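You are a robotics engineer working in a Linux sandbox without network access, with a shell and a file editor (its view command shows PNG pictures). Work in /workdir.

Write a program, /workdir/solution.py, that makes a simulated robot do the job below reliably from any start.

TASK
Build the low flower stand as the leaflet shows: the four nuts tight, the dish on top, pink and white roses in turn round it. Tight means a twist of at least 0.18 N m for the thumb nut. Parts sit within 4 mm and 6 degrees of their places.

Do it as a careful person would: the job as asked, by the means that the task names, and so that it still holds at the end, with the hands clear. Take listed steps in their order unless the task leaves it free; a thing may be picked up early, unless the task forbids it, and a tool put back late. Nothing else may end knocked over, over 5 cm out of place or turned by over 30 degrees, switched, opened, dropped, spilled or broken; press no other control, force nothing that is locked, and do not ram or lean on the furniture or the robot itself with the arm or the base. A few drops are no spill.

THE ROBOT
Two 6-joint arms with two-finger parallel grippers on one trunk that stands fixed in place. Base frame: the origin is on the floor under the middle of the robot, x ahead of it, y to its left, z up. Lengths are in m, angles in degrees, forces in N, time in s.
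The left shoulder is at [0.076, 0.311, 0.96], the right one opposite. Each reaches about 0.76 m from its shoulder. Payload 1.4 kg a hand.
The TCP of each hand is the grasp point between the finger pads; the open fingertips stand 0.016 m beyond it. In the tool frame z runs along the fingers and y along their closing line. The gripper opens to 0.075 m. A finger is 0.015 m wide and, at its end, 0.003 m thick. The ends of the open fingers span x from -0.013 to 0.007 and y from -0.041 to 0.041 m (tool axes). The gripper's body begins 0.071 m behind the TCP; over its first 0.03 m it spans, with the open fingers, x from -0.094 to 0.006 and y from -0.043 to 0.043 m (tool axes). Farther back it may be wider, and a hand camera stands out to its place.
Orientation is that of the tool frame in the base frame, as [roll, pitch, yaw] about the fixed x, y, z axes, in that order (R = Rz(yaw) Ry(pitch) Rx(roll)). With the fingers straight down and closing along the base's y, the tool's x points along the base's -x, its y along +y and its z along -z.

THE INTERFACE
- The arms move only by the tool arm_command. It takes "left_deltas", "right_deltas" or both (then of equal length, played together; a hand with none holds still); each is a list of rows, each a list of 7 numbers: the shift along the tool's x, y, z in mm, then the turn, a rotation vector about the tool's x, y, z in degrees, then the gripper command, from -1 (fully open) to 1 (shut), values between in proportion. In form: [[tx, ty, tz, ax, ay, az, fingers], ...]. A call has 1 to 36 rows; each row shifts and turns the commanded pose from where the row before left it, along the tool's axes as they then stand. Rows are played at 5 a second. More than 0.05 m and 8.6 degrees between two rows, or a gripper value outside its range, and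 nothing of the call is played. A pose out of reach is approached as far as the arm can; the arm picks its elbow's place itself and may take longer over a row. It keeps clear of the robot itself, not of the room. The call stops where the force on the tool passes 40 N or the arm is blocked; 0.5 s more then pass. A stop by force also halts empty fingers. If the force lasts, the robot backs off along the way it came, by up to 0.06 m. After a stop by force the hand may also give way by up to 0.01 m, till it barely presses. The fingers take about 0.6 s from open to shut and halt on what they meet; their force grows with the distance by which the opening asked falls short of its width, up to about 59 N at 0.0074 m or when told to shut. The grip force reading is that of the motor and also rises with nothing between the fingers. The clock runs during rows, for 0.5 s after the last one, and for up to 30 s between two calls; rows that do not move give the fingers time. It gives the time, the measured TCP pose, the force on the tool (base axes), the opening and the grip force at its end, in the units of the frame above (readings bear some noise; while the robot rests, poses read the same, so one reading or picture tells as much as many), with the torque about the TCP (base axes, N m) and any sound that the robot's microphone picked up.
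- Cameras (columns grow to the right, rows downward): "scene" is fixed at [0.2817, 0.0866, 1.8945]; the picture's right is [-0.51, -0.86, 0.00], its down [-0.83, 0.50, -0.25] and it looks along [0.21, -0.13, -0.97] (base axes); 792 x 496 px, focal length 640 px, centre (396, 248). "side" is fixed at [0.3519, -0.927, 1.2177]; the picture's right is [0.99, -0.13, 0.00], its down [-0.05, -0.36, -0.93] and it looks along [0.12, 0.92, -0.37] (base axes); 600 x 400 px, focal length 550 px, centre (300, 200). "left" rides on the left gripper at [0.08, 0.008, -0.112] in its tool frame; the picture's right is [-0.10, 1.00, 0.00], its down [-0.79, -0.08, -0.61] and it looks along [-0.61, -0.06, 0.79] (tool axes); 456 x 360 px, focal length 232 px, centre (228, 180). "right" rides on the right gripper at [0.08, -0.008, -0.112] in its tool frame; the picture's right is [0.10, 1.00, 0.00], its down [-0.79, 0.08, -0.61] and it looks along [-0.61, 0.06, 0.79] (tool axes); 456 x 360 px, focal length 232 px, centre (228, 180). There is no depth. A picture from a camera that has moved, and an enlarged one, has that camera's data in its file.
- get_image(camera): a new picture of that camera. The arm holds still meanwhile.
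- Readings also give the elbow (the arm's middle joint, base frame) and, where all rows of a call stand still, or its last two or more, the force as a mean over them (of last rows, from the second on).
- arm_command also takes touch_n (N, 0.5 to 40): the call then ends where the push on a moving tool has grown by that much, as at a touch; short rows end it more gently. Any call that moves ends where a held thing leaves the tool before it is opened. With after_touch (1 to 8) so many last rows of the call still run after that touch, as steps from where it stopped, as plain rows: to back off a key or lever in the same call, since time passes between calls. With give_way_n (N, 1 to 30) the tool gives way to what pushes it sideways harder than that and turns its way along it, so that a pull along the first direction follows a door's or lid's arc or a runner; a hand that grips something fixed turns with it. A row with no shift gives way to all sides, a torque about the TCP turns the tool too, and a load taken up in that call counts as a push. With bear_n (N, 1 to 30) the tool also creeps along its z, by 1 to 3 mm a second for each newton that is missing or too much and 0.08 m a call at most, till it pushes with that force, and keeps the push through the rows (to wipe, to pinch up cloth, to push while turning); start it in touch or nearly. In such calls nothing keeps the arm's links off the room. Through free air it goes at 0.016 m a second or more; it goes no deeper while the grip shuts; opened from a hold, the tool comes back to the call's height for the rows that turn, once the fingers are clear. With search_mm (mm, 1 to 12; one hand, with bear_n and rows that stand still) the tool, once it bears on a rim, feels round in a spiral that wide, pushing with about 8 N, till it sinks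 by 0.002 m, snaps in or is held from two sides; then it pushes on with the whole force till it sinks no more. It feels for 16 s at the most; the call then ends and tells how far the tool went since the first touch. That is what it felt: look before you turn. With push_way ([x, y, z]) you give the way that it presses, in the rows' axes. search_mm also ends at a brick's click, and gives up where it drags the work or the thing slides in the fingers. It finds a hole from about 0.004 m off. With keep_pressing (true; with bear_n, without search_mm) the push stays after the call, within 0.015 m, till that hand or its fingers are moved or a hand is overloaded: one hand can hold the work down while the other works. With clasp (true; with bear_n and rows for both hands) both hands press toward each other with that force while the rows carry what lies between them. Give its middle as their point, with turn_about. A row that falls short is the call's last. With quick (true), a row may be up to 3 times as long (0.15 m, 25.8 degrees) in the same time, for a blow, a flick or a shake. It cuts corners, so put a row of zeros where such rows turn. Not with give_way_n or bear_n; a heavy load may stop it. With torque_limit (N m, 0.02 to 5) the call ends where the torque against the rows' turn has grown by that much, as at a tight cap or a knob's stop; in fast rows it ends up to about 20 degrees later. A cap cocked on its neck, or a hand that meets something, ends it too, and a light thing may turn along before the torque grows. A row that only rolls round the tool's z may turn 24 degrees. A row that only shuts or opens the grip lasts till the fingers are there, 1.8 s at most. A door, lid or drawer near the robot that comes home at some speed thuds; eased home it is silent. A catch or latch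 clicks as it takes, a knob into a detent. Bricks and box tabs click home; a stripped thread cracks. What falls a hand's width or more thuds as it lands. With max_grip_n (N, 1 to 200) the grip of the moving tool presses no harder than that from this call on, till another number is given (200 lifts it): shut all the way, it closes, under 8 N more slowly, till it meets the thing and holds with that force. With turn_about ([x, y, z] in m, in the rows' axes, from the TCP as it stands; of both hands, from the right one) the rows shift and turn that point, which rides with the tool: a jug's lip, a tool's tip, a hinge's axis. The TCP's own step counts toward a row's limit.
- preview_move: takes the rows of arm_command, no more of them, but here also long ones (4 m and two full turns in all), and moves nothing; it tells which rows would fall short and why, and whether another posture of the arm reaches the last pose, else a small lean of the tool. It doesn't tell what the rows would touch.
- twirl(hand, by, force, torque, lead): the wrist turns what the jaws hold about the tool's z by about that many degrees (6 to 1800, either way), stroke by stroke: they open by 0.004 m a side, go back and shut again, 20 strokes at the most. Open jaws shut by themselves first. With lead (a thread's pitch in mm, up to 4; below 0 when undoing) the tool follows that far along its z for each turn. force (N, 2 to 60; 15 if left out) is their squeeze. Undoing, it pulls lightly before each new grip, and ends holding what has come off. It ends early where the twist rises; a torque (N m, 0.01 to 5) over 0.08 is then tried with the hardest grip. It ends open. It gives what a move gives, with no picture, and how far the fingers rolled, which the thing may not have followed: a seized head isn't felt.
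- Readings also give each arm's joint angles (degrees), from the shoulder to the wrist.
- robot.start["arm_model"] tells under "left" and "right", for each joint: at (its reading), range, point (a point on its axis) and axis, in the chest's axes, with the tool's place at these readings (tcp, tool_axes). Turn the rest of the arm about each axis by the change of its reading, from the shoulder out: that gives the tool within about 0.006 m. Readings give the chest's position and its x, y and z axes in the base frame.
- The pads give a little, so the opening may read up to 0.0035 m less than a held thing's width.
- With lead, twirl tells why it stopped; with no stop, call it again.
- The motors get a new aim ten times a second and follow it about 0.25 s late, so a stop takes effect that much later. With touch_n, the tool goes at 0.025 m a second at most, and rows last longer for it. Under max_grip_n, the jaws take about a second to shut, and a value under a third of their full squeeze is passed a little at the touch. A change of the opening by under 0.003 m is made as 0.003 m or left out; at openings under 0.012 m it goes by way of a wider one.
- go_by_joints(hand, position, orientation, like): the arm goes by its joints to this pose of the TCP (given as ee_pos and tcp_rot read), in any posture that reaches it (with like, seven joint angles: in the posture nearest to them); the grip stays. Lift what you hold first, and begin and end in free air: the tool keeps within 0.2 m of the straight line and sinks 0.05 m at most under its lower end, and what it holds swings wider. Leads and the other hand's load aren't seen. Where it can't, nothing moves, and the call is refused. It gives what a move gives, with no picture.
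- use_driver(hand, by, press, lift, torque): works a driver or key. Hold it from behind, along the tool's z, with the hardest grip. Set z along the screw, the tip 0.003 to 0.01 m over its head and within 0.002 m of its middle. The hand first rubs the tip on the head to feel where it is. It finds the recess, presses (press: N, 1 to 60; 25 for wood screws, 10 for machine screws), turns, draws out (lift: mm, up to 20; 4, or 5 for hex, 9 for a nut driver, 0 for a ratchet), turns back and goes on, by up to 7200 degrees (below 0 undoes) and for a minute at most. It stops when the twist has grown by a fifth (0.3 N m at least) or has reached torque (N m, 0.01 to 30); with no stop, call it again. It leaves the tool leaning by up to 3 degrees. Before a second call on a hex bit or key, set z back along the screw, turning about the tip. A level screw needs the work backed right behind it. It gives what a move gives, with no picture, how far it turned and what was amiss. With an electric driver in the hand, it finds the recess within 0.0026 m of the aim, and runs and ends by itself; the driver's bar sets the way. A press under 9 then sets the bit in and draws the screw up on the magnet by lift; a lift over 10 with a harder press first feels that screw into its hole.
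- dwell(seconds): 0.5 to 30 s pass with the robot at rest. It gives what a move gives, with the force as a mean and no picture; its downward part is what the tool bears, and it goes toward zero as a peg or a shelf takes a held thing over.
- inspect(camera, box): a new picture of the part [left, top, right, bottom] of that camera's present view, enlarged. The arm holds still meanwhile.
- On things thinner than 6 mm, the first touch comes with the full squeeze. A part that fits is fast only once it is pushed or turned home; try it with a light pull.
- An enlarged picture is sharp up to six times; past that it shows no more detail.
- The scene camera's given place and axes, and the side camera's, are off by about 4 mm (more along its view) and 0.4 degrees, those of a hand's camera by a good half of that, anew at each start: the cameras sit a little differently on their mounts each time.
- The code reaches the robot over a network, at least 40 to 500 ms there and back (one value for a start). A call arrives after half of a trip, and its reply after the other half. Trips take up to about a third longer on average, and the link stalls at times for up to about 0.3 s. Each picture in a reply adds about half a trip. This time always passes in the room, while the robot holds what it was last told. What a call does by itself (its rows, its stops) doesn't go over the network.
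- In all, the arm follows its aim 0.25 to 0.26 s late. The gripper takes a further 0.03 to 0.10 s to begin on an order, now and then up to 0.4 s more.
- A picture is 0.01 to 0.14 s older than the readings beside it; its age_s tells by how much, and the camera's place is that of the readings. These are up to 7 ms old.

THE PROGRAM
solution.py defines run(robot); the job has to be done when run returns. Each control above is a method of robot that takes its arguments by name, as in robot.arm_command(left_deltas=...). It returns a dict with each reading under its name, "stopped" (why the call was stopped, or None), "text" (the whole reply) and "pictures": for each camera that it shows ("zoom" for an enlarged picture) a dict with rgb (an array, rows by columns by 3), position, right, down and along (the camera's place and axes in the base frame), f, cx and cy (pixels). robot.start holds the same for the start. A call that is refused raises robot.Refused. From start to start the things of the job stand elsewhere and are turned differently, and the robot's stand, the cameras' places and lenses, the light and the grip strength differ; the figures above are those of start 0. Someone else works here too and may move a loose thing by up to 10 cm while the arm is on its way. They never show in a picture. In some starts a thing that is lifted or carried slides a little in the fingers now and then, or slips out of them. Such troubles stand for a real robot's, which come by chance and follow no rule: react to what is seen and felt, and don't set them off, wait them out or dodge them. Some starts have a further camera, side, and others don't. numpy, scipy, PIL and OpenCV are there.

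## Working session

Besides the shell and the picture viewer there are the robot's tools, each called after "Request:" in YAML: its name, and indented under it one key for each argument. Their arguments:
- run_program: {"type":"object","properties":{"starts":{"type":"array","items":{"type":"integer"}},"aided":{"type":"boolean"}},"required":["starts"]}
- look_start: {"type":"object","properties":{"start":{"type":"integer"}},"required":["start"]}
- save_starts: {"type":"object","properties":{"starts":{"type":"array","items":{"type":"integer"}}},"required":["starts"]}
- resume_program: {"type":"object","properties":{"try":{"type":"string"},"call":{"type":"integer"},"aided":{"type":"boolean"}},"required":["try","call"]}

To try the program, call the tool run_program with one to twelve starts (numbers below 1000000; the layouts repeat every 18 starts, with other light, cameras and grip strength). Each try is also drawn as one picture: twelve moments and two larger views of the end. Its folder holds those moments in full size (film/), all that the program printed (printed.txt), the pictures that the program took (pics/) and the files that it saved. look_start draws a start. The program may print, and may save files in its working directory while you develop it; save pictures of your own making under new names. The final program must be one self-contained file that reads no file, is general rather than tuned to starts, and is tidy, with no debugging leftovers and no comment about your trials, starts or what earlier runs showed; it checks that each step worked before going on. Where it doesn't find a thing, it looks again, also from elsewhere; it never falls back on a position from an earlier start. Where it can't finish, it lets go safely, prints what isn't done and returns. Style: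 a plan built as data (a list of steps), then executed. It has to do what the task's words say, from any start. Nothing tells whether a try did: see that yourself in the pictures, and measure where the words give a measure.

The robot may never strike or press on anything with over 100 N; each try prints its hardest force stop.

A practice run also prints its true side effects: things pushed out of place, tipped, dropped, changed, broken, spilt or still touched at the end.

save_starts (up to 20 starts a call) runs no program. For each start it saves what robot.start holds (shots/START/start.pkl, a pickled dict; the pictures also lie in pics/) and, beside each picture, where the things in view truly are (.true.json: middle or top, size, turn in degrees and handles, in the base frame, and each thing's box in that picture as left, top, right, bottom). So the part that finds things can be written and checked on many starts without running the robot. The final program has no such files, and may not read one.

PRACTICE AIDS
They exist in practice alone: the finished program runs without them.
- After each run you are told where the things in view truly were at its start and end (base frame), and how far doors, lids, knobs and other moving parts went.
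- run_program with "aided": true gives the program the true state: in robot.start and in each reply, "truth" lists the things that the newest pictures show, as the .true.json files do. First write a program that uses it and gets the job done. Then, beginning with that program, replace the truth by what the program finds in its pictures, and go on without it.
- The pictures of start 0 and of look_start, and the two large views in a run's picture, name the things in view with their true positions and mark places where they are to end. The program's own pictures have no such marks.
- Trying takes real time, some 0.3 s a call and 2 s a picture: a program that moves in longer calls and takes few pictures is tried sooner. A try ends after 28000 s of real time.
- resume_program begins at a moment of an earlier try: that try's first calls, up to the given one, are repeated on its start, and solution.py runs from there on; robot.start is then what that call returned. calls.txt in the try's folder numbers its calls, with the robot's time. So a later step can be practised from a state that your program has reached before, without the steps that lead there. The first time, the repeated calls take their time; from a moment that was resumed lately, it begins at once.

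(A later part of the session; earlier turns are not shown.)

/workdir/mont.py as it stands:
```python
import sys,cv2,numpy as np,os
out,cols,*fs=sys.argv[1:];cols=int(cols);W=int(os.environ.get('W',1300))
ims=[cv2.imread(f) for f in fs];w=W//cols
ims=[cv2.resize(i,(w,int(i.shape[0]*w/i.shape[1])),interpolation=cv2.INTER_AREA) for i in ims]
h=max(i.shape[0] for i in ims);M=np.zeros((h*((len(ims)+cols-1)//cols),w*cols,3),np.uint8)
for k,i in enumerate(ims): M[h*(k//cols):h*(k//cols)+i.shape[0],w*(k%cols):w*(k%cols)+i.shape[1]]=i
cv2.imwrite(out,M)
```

View /tmp/m.jpg

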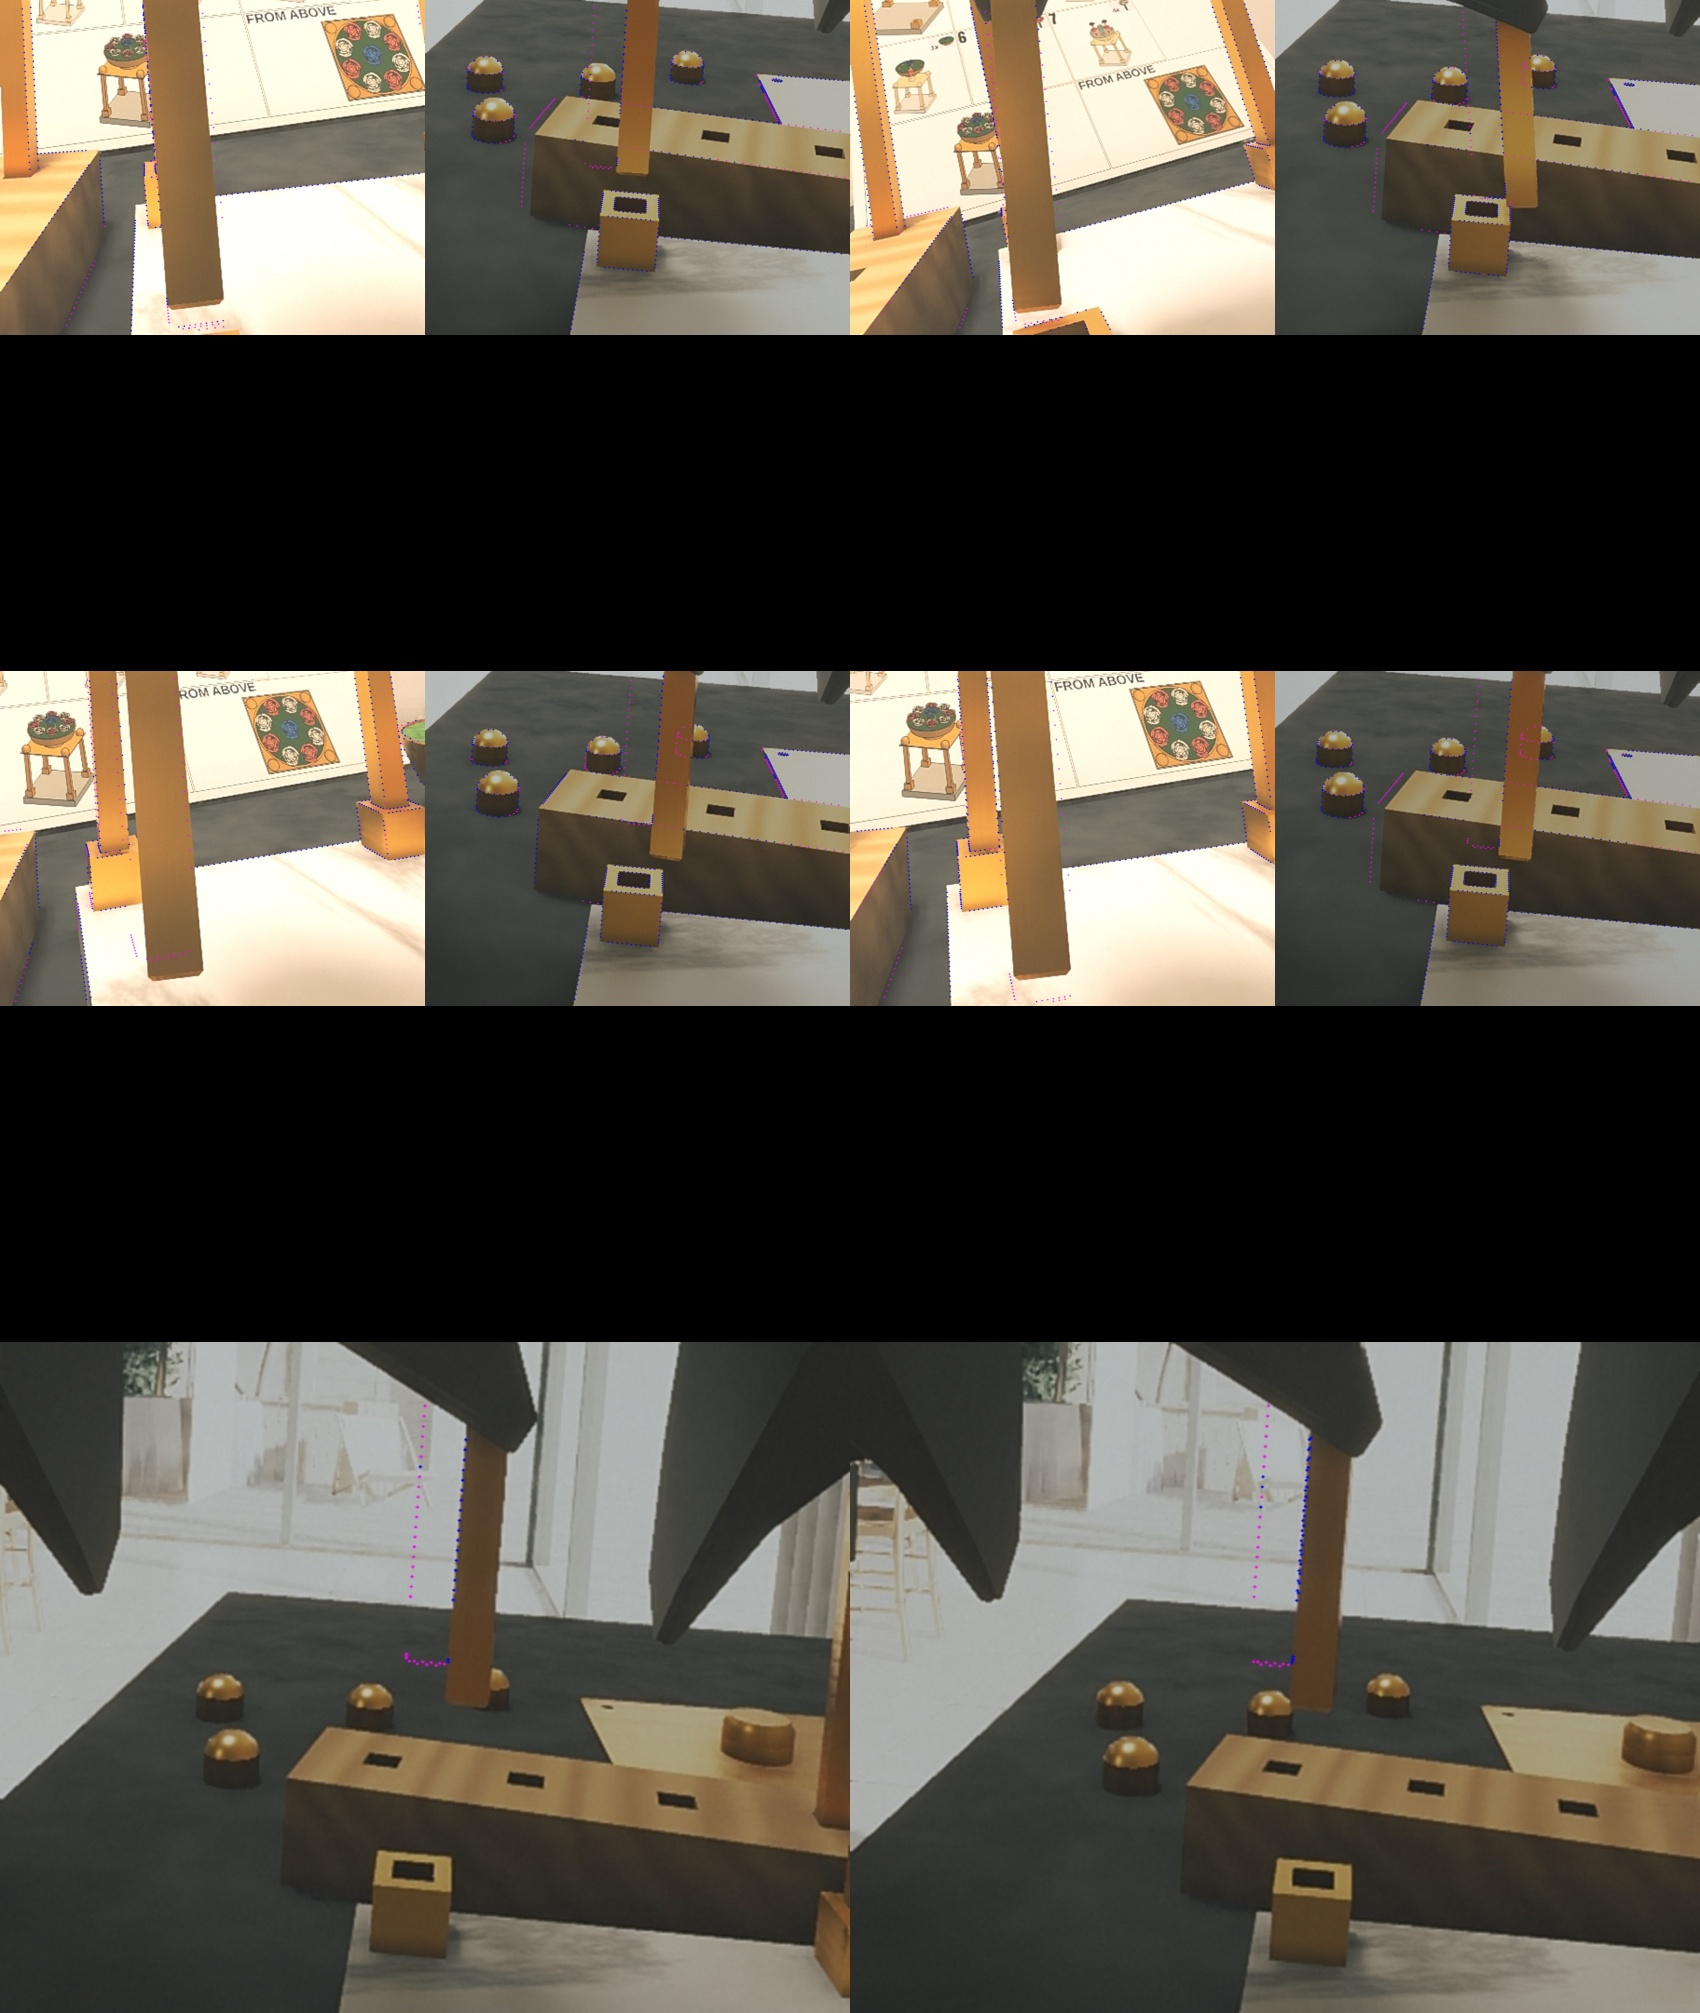

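```bash
cd /workdir; d=runs/033_start62; awk '/^\[8[6-9][0-9] /,/^\[99[0-9] /' $d/log.txt | grep -v "   settle\|lock \|  stand\|route" | cut -c1-170 | head -70; d=runs/033_start58; awk '/^\[88[5-9] /,/^\[92[0-9] /' $d/log.txt | grep -v "   settle" | cut -c1-200 | head -40
```

```text
[864 2008] settle miss [ 0.8  -1.4   5.17 -0.28 -0.25  0.26] [-0.04 -0.19 -0.09  0.07  0.16 -0.05]
[865 2009] shut 0.037 9.9 [ 0.29 -2.12  5.57 -0.28 -0.25  0.16]
[866 2012] lifted 0.037 10.0
[868 2019] watch -0.11 1.96
[872 2027] look [('rose', [(76, 47), (27, 22)], array([-2.26,  0.71,  0.64, -1.42,  1.08,  0.  ]))]
[874 2027] look [('dish', [(160, 113), (205, 192)], array([-0.21, -0.12, -0.  , -0.  ,  0.  , -0.07]))]
[874 2027] dish [0.53 0.01 0.92] 0.26122969146678504
[877 2032] look [('rose', [(70, 43), (28, 20)], array([-0.09,  0.  , -0.7 , -1.12, -0.24, -0.01]))]
[877 2032] hover [-1.74 -1.51 -2.76  1.28  0.53  0.14] [-0.04 -0.19 -0.09  0.07  0.16 -0.05]
[882 2042] look [('rose', [(73, 49), (25, 18)], array([ 0.2 , -0.34,  0.03, -0.17, -0.08,  0.  ]))]
[882 2042] hover [ 0.95  0.63 -1.12 -0.02 -0.09 -0.26] [-0.05  0.17  0.02 -0.23 -0.02 -0.02]
[883 2047] dipped [ 0.93 -0.79 -7.2  -0.21 -0.3  -0.17]
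[884 2050] sunk [ 0.91  0.2  -0.58  0.09 -0.05 -0.23]
[887 2052] look [('rose', [(47, 33), (8, 5)], array([ 0.74, -1.61,  0.26,  0.42,  0.17,  0.  ]))]
[887 2052] sits rose [ 2.2  -2.55  0.16  0.49 -0.1  -0.23]
[890 2056] look [('rose', [(70, 47), (29, 19)], array([-0.66,  1.59, -0.2 , -0.35, -0.24, -0.  ]))]
[895 2065] look [('rose', [(73, 44), (29, 18)], array([-0.07,  0.05,  0.  ,  0.08,  0.09, -0.  ]))]
[895 2065] hover [-0.24  0.55  2.89 -0.24 -0.25  0.14] [-0.01 -0.24  0.15 -0.24  0.04 -0.08]
[896 2070] dipped [ 0.51 -0.04 -8.98  0.   -0.15 -0.  ]
[897 2073] sunk [-1.38 -0.46 -0.36  0.07  0.29  0.27]
[900 2075] look [('rose', [(47, 30), (9, 5)], array([ 1.19, -2.41,  0.14,  0.85,  0.47,  0.01]))]
[900 2075] sits rose [ 1.93 -1.74  0.11  1.25  0.35  0.18]
[903 2079] look [('rose', [(73, 48), (27, 20)], array([-1.  ,  2.26, -0.14, -1.17, -0.76,  0.  ]))]
[907 2085] look [('rose', [(73, 47), (29, 23)], array([ 0.02,  0.08, -0.  ,  0.07, -0.05,  0.  ]))]
[907 2085] hover [-0.71 -0.18 -1.78  0.07  0.38 -0.16] [ 0.   -0.04 -0.1   0.06 -0.03  0.02]
[908 2090] dipped [ 3.66 -0.37 -1.93 -0.32 -1.33 -0.2 ]
[911 2091] look [('rose', [(73, 48), (28, 23)], array([-0.07,  0.04,  0.01, -0.08,  0.06, -0.  ]))]
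[916 2100] look [('rose', [(73, 44), (25, 18)], array([-0.08,  0.11,  0.02, -0.06, -0.01,  0.  ]))]
[916 2100] hover [-0.17 -0.05  0.17  0.03 -0.16  0.05] [ 0.05 -0.17  0.07 -0.17 -0.    0.11]
[917 2105] dipped [ 0.9   0.81 -8.63  0.09 -0.27 -0.14]
[918 2108] sunk [-0.96 -0.25 -0.23  0.14  0.18  0.34]
[921 2110] look [('rose', [(7, 7)], array([ 0.68, -0.77, -0.01,  0.38,  0.31,  0.  ]))]
[924 2114] look [('rose', [(73, 50), (28, 20)], array([-0.33,  0.38,  0.03, -0.38, -0.61, -0.  ]))]
[927 2117] look [('rose', [(70, 42), (27, 18)], array([-0.14,  0.21,  0.02, -0.04,  0.1 ,  0.  ]))]
[927 2117] hover [-1.47 -0.93  1.33 -0.07  0.17  0.06] [ 0.05 -0.17  0.07 -0.17 -0.    0.11]
[931 2124] look [('rose', [(73, 44), (25, 17)], array([-0.01, -0.05,  0.03, -0.14,  0.06,  0.  ]))]
[931 2124] hover [ 0.6  -0.67  1.59  0.03 -0.47 -0.03] [ 0.   -0.34  0.11 -0.13  0.    0.13]
[932 2129] dipped [ 1.13  1.   -6.75  0.12 -0.38 -0.03]
[933 2133] sunk [ 0.36  1.38 -0.62  0.27 -0.09  0.05]
[936 2134] look [('rose', [(47, 31), (8, 4)], array([ 1.21, -2.35,  0.04,  0.97,  0.32,  0.01]))]
[936 2134] sits rose [ 1.6  -1.97  0.04  1.53  0.07  0.04]
[939 2139] look [('rose', [(76, 43), (28, 24)], array([-1.12,  2.47,  0.92,  0.39,  0.02, -0.  ]))]
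[939 2139] TROUBLE the rose does not go onto its place 
[945 2150]   closer post rack 0 0 [0. 0. 0. 0. 0. 0.]
[947 2154] watch -0.24 1.87
[951 2162] look [('rose', [(74, 54), (32, 26)], array([ 0.11, -0.33, -1.  , -1.25, -0.32, -0.  ]))]
[953 2162] look [('dish', [(174, 141), (203, 189)], array([-0.29,  0.3 , -0.  , -0.  ,  0.  , -0.01]))]
[953 2162] dish [0.53 0.01 0.92] 0.25332690135474406
[956 2166] look [('rose', [(72, 46), (28, 20)], array([-0.12,  0.51,  0.  , -0.17, -0.24,  0.  ]))]
[956 2166] hover [-0.43 -2.14 -0.96  0.38  0.07 -0.05] [0. 0. 0. 0. 0. 0.]
[959 2171] look [('rose', [(74, 50), (29, 18)], array([ 0.08, -0.31, -0.05,  0.17,  0.15, -0.  ]))]
[959 2171] hover [ 0.34  0.12  2.67 -0.21 -0.48  0.01] [-0.04 -0.04 -0.17  0.09  0.06 -0.  ]
[960 2176] dipped [  0.06   0.79 -10.97   0.34   0.11   0.03]
[961 2179] sunk [-0.12 -1.2  -0.09 -0.06 -0.27  0.2 ]
[964 2181] look [('rose', [(47, 27), (10, 8)], array([ 0.26, -0.49,  0.1 , -0.26, -0.18, -0.  ]))]
[964 2181] sits rose [-0.19  0.14 -0.09 -0.14 -0.32 -0.15]
[968 2186] look [('rose', [(35, 25), (16, 9)], array([-0.08,  0.09,  0.42, -0.5 , -0.35, -0.  ]))]
[968 2186] left rose 34 51
[968 2186] sits rose [-0.08  0.09  0.42 -0.5  -0.35 -0.  ]
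[968 2186] DONE the pink rose in hole 1 237
[968 2186] CHECKPOINT the pink rose in hole 3
[973 2204] fetch rose right 0.91 [ 0.45 -0.34  0.75] 50
[977 2213] look [('rose rack', [(52, 32)], array([-2.29,  0.61, -0.  , -0.  , -0.  ,  0.22])), ('rose', [(3, 3)], array([ 0.05,  0.03,  0.  , -0.04,  0.03,  0.  ]))]
[979 2216] look [('rose rack', [(51, 33)], array([-0.49, -1.27, -0.  , -0.  , -0.  ,  0.01])), ('rose', [(0, 0)], array([ 0.,  0.,  0., -0.,  0., -0.]))]
[980 2218] settle miss [ 0.38  0.16  1.15 -0.17 -0.15 -0.26] [0. 0. 0. 0. 0. 0.]
[981 2220] shut 0.0373 9.9 [ 0.19  0.07  1.08 -0.17 -0.15 -0.26]
[982 2222] lifted 0.0373 10.5
[984 2231] watch -0.11 2.4
[988 2239] look [('rose', [(62, 40), (58, 40)], array([-1.08, -0.16, -1.28, -0.11, -0.27,  0.  ]))]
[885 2008] route left 0 0 [20.36 30.  ]
[887 2016] route right 0 0 [30. 30.]
[890 2022]   closer rose rack 212 243 [ 0.03 -0.02 -0.   -0.   -0.   -0.01]
[890 2022] fetch rose left 0.53 [ 0.5  -0.14  0.75] 65
[892 2030] route left 0.17 0.04 [30.   6.7]
[895 2042] lock left 434 289 [-0.05 -0.35 -0.49 -0.06 -0.16 -0.08]
[895 2042]   stand 242 202 [-0.3  -0.11 -0.22  0.08 -0.04 -0.03]
[895 2042] look [('rose rack', [(86, 80)], array([ 2.48,  0.76,  0.  ,  0.  , -0.  ,  0.18])), ('rose', [(16, 11)], array([-0.  , -0.46, -0.  ,  0.21, -0.  ,  0.  ]))]
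[897 2045] lock left 520 298 [-0.33 -0.11 -0.43 -0.11 -0.1  -0.29]
[897 2045] lock left 516 319 [-0.19 -0.01 -0.78  0.02 -0.2  -0.32]
[897 2045]   stand 245 225 [ 0.03  0.06 -0.26  0.06 -0.09 -0.05]
[897 2045] look [('rose rack', [(78, 53)], array([-0.26,  0.1 ,  0.  ,  0.  ,  0.  ,  0.43])), ('rose', [(37, 14)], array([ 0.08, -0.29, -0.  ,  0.11,  0.12,  0.  ]))]
[897 2045] TROUBLE the rose is not where it was 
[900 2051] route left 0.17 0.04 [ 4.85 30.  ]
[905 2064]   closer rose rack 212 239 [-2.22 -0.85 -0.   -0.   -0.   -0.61]
[905 2064] fetch rose left 0.61 [ 0.49 -0.2   0.75] 65
[907 2073] route left 0.17 0.04 [30.   15.95]
[910 2085] lock left 299 169 [ 0.41 -0.37 -1.41  0.37  0.48 -0.24]
[910 2085] lock left 307 185 [-0.12 -0.39 -2.42  0.45 -0.29 -0.31]
[910 2085]   stand 67 54 [ 0.02 -0.    1.17  0.08 -0.07  0.  ]
[910 2085] look [('rose rack', [(84, 36)], array([-0.07, -0.5 ,  0.  , -0.  , -0.  ,  0.19])), ('rose', [(3, 3)], array([ 0.  ,  0.01,  0.  , -0.01,  0.  , -0.  ]))]
[912 2089] lock left 373 205 [-0.29 -0.35 -0.22  0.18  0.18 -0.06]
[912 2089] lock left 373 203 [-0.27 -0.37 -0.24  0.22  0.22 -0.05]
[912 2089]   stand 42 37 [-0.3  -0.18  0.94  0.03 -0.07  0.01]
[912 2089] look [('rose rack', [(78, 42)], array([ 0.25, -0.08,  0.  , -0.  , -0.  ,  0.03])), ('rose', [(24, 9)], array([ 0.01, -0.05, -0.  , -0.03, -0.01, -0.  ]))]
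[913 2092] settle miss [ 1.24  0.19 -0.62 -0.08  0.26 -0.21] [0. 0. 0. 0. 0. 0.]
[914 2093] shut 0.0374 11.1 [ 3.55  2.07 -0.76  0.1   0.23  0.05]
[915 2096] lifted 0.0374 10.9
[916 2097] route by search left 2
[918 2110] watch -0.1 1.92
[918 2110] route right 0 0 [30. 30.]
[919 2111] route right 0 0 [30. 30.]
[922 2118] lock left 142 101 [-0.61  0.09 -0.66 -0.09  0.12 -0.08]
```

```bash
cd /workdir; d=runs/033_start57; awk '/^\[47[0-9] /,/^\[612 /' $d/log.txt | grep -v "   settle\|lock \|  stand\|  peak\|  ident" | cut -c1-210 | head -70
```

```text
[470 1072] route right 0 0 [30. 30.]
[474 1079] fetch nut left 0.9 [0.44 0.28 0.74] 30
[476 1083] route left 0 0 [30. 30.]
[478 1088] look [('nut', [(38, 28)], array([ 0.74,  0.57,  0.  , -0.  , -0.  ,  0.  ]))]
[480 1091] look [('nut', [(32, 15)], array([ 0.25,  0.49,  0.  ,  0.  , -0.  ,  0.  ]))]
[483 1099] settle miss [-0.37 -0.46  1.25 -0.11 -0.43 -0.19] [ 0.08  0.05 -0.41  0.16  0.02  0.11]
[484 1100] shut 0.0243 10.9 [-1.45 -1.03  0.8  -0.11 -0.43 -0.28]
[485 1102] lifted 0.0239 22.0
[486 1103] route low left [[0.44, 0.27, 0.78], [0.45, 0.26, 0.82], [0.48, 0.2, 0.82], [0.49, 0.19, 0.87], [0.49, 0.19, 0.95], [0.49, 0.15, 0.97], [0.48, 0.09, 0.96]]
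[487 1107]   !! arm_command stopped in row 14 (left hand): the held thing left the tool; the commanded pose is now the measured one {'heard': 'thud'}
[487 1107] TROUBLE the nut has slipped out of the fingers 
[490 1112] route left 0 0 [22.24 30.  ]
[499 1118] SEARCH nut scene [0.   0.49 0.   0.5  0.37] (array([0.29, 0.47, 0.75]), 90)
[501 1118] SEARCH nut scene [0.   0.39 0.  ] (array([0.48, 0.11, 0.75]), 90)
[501 1118] route left 0 0.04 [30. 30.]
[502 1124] route left 0 0.04 [30. 30.]
[504 1131] look []
[507 1131] SEARCH nut left [0.   0.33 0.47] (array([0.45, 0.09, 0.78]), 92)
[508 1134] route left 0 0.04 [30. 30.]
[509 1142] route right 0 0.04 [30. 30.]
[510 1143] route right 0 0.04 [30. 30.]
[512 1150] look []
[518 1150] SEARCH nut right [0.   0.43 0.32 0.32 0.37 0.54] (array([ 0.45, -0.07,  0.78]), 92)
[519 1155] route right 0 0 [30. 30.]
[520 1162] route left 0 0 [30. 30.]
[521 1163] route left 0 0 [30. 30.]
[523 1170] look []
[527 1170] SEARCH nut left [0.   0.68 0.69 0.4 ] (array([0.48, 0.12, 0.75]), 91)
[527 1170] fetch nut left 0.04 [0.48 0.11 0.75] -38
[529 1176] route left 0.12 0.04 [30.   28.65]
[531 1181] look [('nut', [(39, 18)], array([-0.56, -1.25,  3.02, -0.04, -0.23, -2.18]))]
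[533 1184] look [('nut', [(33, 19)], array([ 0.33,  0.35, -0.73,  0.11,  0.52, -1.19]))]
[535 1189] settle miss [ 1.23  0.44 -0.   -0.21 -0.07 -0.14] [ 0.13  0.08 -0.07 -0.08 -0.21  0.05]
[536 1191] shut 0.0277 22.8 [ 1.53  1.24 -0.3  -0.14 -0.06  0.03]
[537 1193]   !! arm_command stopped in row 7 (left hand): the held thing left the tool; the commanded pose is now the measured one {}
[537 1193] TROUBLE the nut has slipped out of the fingers 
[540 1197] route left 0 0 [23.39 30.  ]
[549 1204] SEARCH nut scene [0.   0.71 0.   0.   0.37] (array([0.47, 0.1 , 0.75]), 88)
[549 1204] fetch nut right 0.14 [0.47 0.09 0.75] 90
[551 1212] route right 0.12 0.04 [30.   11.03]
[554 1224] look [('nut', [(24, 18)], array([ 0.8 ,  0.18, -0.46, -0.55, -0.21,  2.65]))]
[556 1227] look [('nut', [(25, 15)], array([-0.38,  0.08, -0.65, -0.34, -0.1 ,  0.69]))]
[564 1243] settle miss [-2.02 -4.26 -7.95 -0.78  0.76 -0.06] [-0.07  0.26  0.11  0.17  0.1   0.07]
[565 1245] shut 0.022 17.4 [-2.84 -5.64 -9.89 -0.81  1.39  0.02]
[566 1246]   !! arm_command stopped in row 3 (right hand): the held thing left the tool; the commanded pose is now the measured one {}
[566 1246] TROUBLE the nut has slipped out of the fingers 
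[569 1250] route right 0.12 0.04 [11.77 30.  ]
[578 1263] SEARCH nut scene [0.   0.68 0.   0.  ] (array([0.49, 0.1 , 0.75]), 88)
[578 1263] fetch nut right 0.08 [0.49 0.1  0.75] 82
[580 1270] route by search right 13
[583 1284] look [('nut', [(19, 9)], array([-0.08, -0.08,  0.02, -0.06, -0.04,  1.1 ]))]
[585 1287] look [('nut', [(12, 8)], array([ 0.79, -0.03,  0.11,  0.59,  0.19, -0.69]))]
[593 1303] settle miss [-1.66 -4.3  -7.3  -0.66  0.6  -0.08] [-0.07  0.11  0.39 -0.07  0.09  0.04]
[594 1304] shut 0.0239 9.1 [-2.38 -4.43 -8.04 -0.72  0.79 -0.  ]
[595 1307] lifted 0.0236 21.7
[596 1308] route by search right 36
[597 1316] watch -0.24 2.28
[597 1316] route left 0 0 [30. 30.]
[598 1318] route left 0 0 [30. 30.]
[601 1323] look [('nut', [(64, 50), (60, 43)], array([ 1.58,  2.65,  0.79, -0.42, -3.71, -0.01]))]
[608 1336] look [('nut', [(35, 31), (58, 41)], array([ 0.17,  0.45, -0.04,  0.04,  0.53, -0.  ]))]
[608 1336] hover [-0.04  0.43  1.61  0.14 -0.65  0.04] [-0.04 -0.25 -0.01  0.07  0.16  0.08]
[609 1339] sunk [-2.06  0.34 -1.22 -0.38  0.93  0.03]
```

```bash
cd /workdir; W=1700 python mont.py /tmp/m.jpg 2 runs/033_start64/d091_swung.jpg runs/033_start64/d103_swung.jpg runs/033_start58/d116_swung.jpg runs/033_start58/d120_swung.jpg; grep -h "FIND AGAIN" runs/030*/log.txt runs/033*/log.txt | cut -c1-120 | head -30; grep "is not where it was" runs/02[6-9]*/log.txt runs/03*/log.txt | awk '{print $5}' | sort | uniq -c
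```

```text
[877 1882] FIND AGAIN rose rack [-0.47  2.38 -0.   -0.   -0.    1.47] 244 279
[213 420] FIND AGAIN base [ 3.02  5.88 -0.    0.   -0.    3.27] 362 417
[232 440] FIND AGAIN base [-15.53  11.61   0.     0.    -0.     9.75] 328 402
[251 460] FIND AGAIN base [-12.58   7.61   0.     0.    -0.     7.55] 309 365
[268 483] FIND AGAIN base [ -7.61 152.9    0.     0.     0.    18.62] 434 523
[272 483] FIND AGAIN post rack [ 19.99  99.85   0.     0.01   0.   -39.29] 445 485
     25 nut
      5 pink
      1 plate
      3 post
     18 rose
      9 stand
      4 the
```

View /tmp/m.jpg

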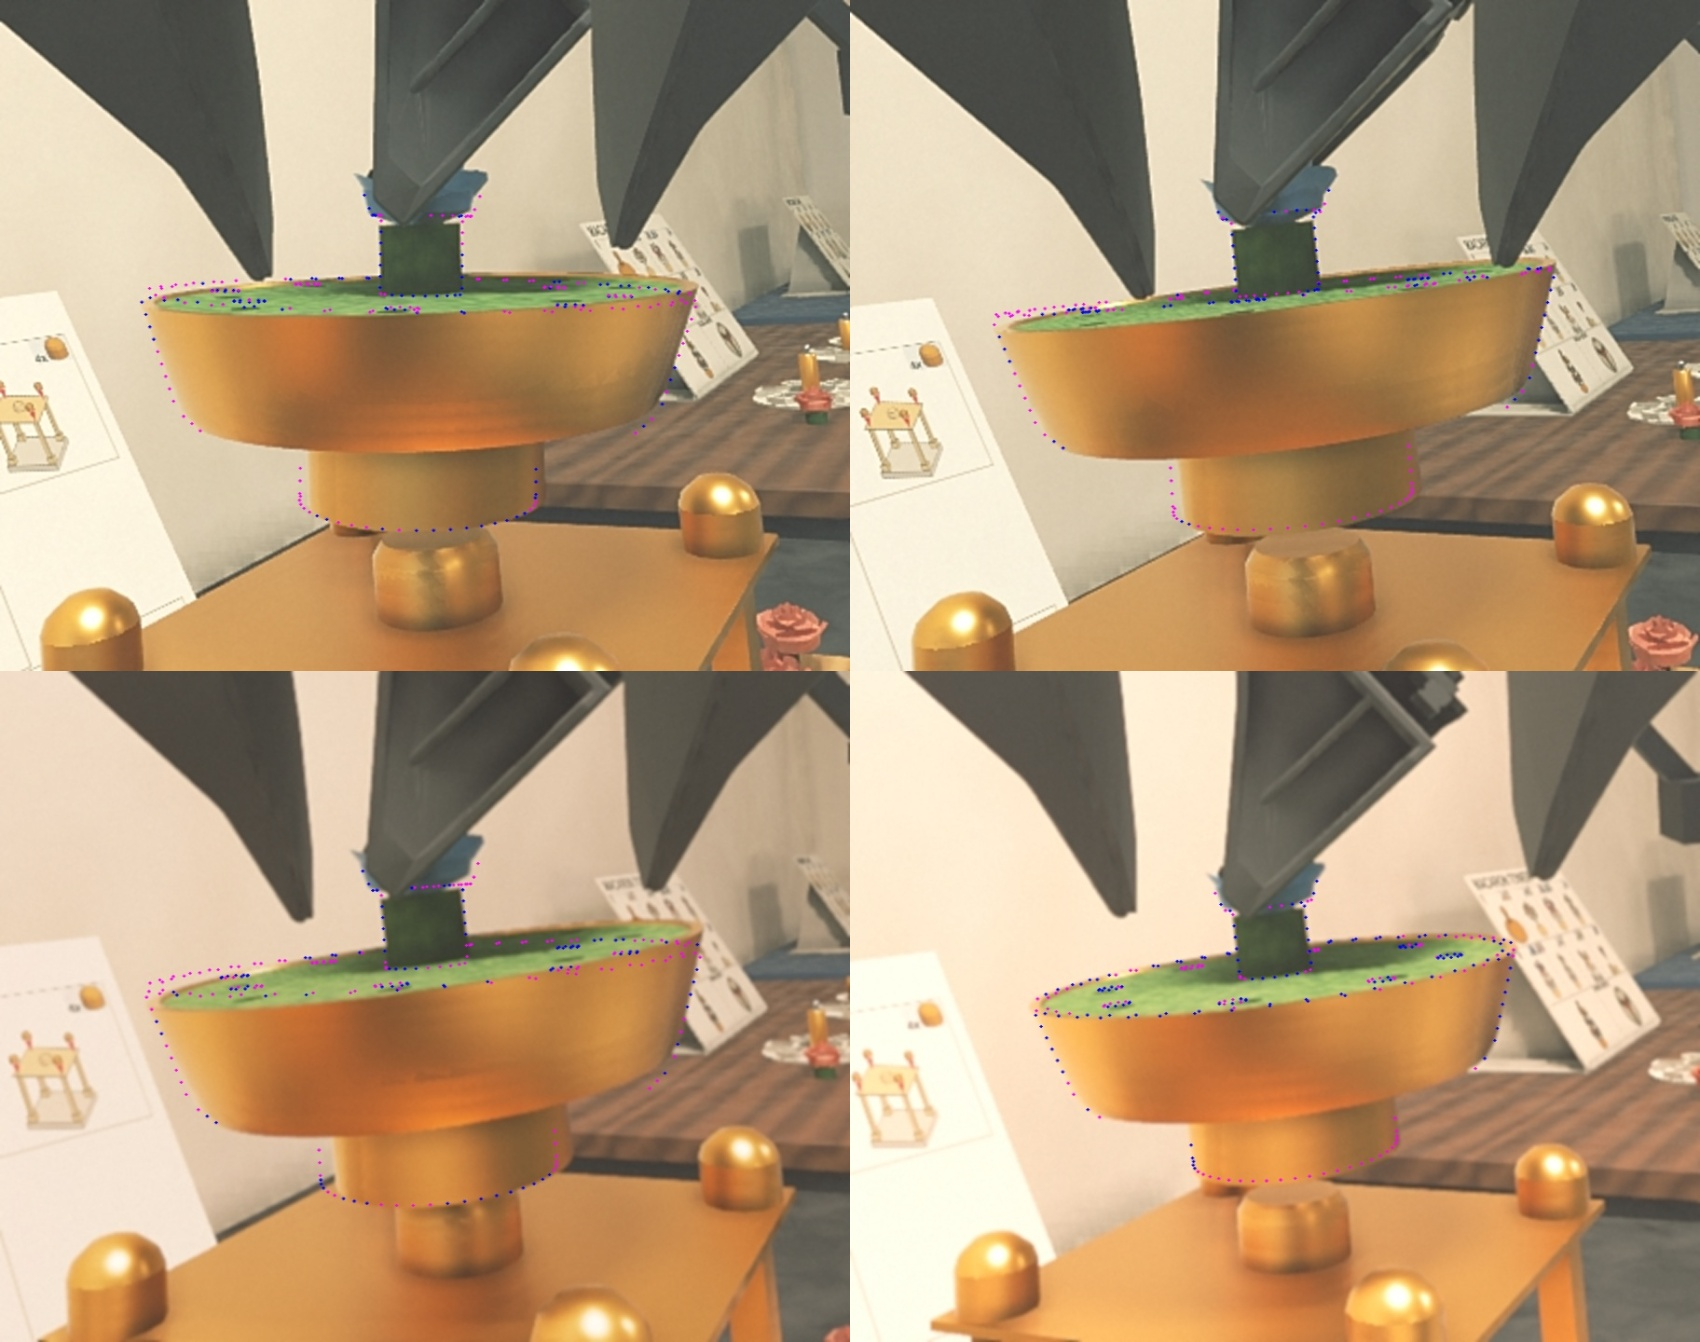

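```bash
cd /workdir; cat dev/geo.py; cat /tmp/sub.py; cp -r dev /tmp/dev_033; cat dev/find.py
```

```text
import collections
import contextlib
import copy
import functools
import itertools
import math

import cv2
import numpy as np
from scipy.linalg import block_diag
from scipy.spatial import ConvexHull, KDTree
from scipy.spatial.transform import Rotation

MM = 0.001
DEG = math.pi / 180
UP = np.array([0.0, 0.0, 1.0])


# ---------------------------------------------------------------- poses

def rot(vector):
    return cv2.Rodrigues(np.asarray(vector, float))[0]


def rotvec(R):
    sine = np.array([R[2, 1] - R[1, 2], R[0, 2] - R[2, 0], R[1, 0] - R[0, 1]]) / 2
    size, cosine = math.sqrt(sine @ sine), (R[0, 0] + R[1, 1] + R[2, 2] - 1) / 2
    if cosine < -0.9:
        return Rotation.from_matrix(R).as_rotvec()
    return sine * (math.atan2(size, cosine) / size if size > 1e-9 else 1.0)


def pose(R, p):
    T = np.eye(4)
    T[:3, :3], T[:3, 3] = R, p
    return T


def upright(p, yaw=0.0):
    return pose(rot(UP * yaw), p)


def spun(T, degrees):
    return T @ upright((0, 0, 0), degrees * DEG)


def inv(T):
    return pose(T[:3, :3].T, -T[:3, :3].T @ T[:3, 3])


def apply(T, points):
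    return np.asarray(points, float) @ T[:3, :3].T + T[:3, 3]


def shifted(T, step):
    return pose(T[:3, :3], T[:3, 3] + step)


def nudged(T, twist):
    """T shifted by twist[:3] and turned about its own origin by twist[3:], in base axes."""
    return pose(rot(twist[3:]) @ T[:3, :3], T[:3, 3] + twist[:3])


def twist_to(A, B):
    return np.concatenate([B[:3, 3] - A[:3, 3], rotvec(B[:3, :3] @ A[:3, :3].T)])


def yaw_of(T):
    return math.atan2(T[1, 0], T[0, 0])


def lean_of(T):
    return math.acos(min(1.0, T[2, 2]))


def wrap(angle, period=2 * math.pi):
    return (angle + period / 2) % period - period / 2


def norm(v):
    return np.linalg.norm(v, axis=-1)


def unit(v):
    return v / np.maximum(norm(v), 1e-12)[..., None]


def heading(angle):
    return np.array([math.cos(angle), math.sin(angle), 0.0])


def sub(f,a,b):
    f=f if f[0]=='/' else '/workdir/dev/'+f;s=open(f).read();assert s.count(a)==1,(f,a,s.count(a));open(f,'w').write(s.replace(a,b))


# ---------------------------------------------------------------- spotting things by their colours

GRID = np.stack(np.meshgrid(np.arange(0.05, 1.0, 0.003), np.arange(-0.75, 0.8, 0.003), indexing="ij"), -1)


def ramp(x, low, high):
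    return np.clip((x - low) / (high - low), 0, 1)


def tints(rgb):
    """How much each place of a view from above looks like each tint."""
    r, g, b = np.moveaxis(rgb, -1, 0)
    bright = np.maximum((r + g + b) / 3, 1)
    ground = cv2.morphologyEx(cv2.GaussianBlur(bright, (0, 0), 2), cv2.MORPH_OPEN, np.ones((61, 61)))
    light, warm = ramp(bright / ground, 1.3, 1.7), ramp((r - b) / bright, 0.16, 0.34)
    dark = (1 - light) * (1 - warm)
    return {"dark": dark * ramp(ground, 170, 140), "any": 1 - dark, "gold": 0.4 * (1 - dark) + 0.6 * warm,
            "pale": light * (1 - ramp((r - b) / bright, 0.18, 0.3)), "green": ramp((2 * g - r - b) / bright, 0.35, 0.55),
            "bright": ramp(bright / np.percentile(bright, 25), 1.3, 1.7)}


def oblong(half_x, half_y, n):
    """Points round an oblong, n a side."""
    s = np.linspace(-1, 1, n, endpoint=False)
    one = np.ones(n)
    return np.vstack([np.column_stack(side) for side in ((s, one), (one, -s), (-s, -one), (-one, s))]) * [half_x, half_y]


def circle(radius, n):
    return np.array([radius * heading(2 * math.pi * k / n)[:2] for k in range(n)])


def patch(half_x, half_y, rim):
    inside = np.vstack([oblong(half_x - 7, half_y - 7, 7), oblong(0.6 * half_x, 0.3 * half_y, 2)])
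    return inside, oblong(half_x + rim, half_y + rim, 6)


# name: tint, level (mm), angle after which it looks the same (degrees), points of that tint, points on the table
LOOKS = {
    "dish": ("green", 58, 0, np.vstack([circle(68, 16), circle(42, 8)]), circle(90, 20)),
    "plate": ("any", 3, 90, *patch(80, 80, 8)),
    "base": ("pale", 20, 90, np.vstack([oblong(74, 40, 3), oblong(40, 74, 3)]), oblong(92, 92, 6)),
    "rose rack": ("any", 24, 180, *patch(115, 52, 15)),
    "post rack": ("gold", 32, 180, *patch(112, 31, 12)),
    "leaflet": ("bright", 0, 360, np.array([(12, y) for y in range(-190, 191, 38)]),
                np.array([(-12, y) for y in range(-200, 201, 80)] + [(x, y) for x in range(10, 41, 6) for y in (-245, 245)])),
    "nut": ("gold", 12, 0, np.vstack([circle(7, 8), circle(3, 4)]), circle(20, 12)),
}


def spot(view, name, known, where=True):
    """Scores and poses at which a thing may stand on the table, in what the known bodies leave in sight."""
    tint, level, period, inside, outside = LOOKS[name]
    points = np.dstack([GRID, np.full(GRID.shape[:2], TABLE + level * MM)])
    maps = tints(view.colours(view.project(points)))
    coarse = points[::2, ::2]
    seen = view.shows(coarse.reshape(-1, 3), known).reshape(coarse.shape[:2]).astype(np.uint8)
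    seen = cv2.erode(cv2.resize(seen, GRID.shape[1::-1], interpolation=cv2.INTER_NEAREST), np.ones((3, 3))) > 0
    layers = [(np.pad(np.where(seen, maps[t], unseen), 90).astype(np.float32), offsets)
              for t, unseen, offsets in ((tint, 0.2, inside), ("dark", 0.7, outside))]
    yaws = np.arange(-period / 2, period / 2 + 0.1, 4) * DEG
    scores = np.full((len(yaws), *seen.shape), -1, np.float32)
    for score, yaw in zip(scores, yaws):
        for layer, offsets in layers:
            cells = np.round(offsets @ rot(UP * yaw)[:2, :2].T / 3).astype(int) + 90
            score += sum(layer[i:i + len(score), j:j + score.shape[1]] for i, j in cells) / len(cells)
        score[:] = cv2.GaussianBlur(score, (0, 0), 1.0)
    best, found = np.where(where, scores.max(0), -1), []
    while len(found) < 4 and best.max() > max([0.45] + [score - 0.3 for score, _ in found]):
        i, j = np.unravel_index(np.argmax(best), best.shape)
        found.append((float(best[i, j]), upright((*GRID[i, j], TABLE), yaws[np.argmax(scores[:, i, j])])))
        best[norm(GRID - GRID[i, j]) < 0.8 * np.median(norm(outside)) * MM] = -1
    return found
```

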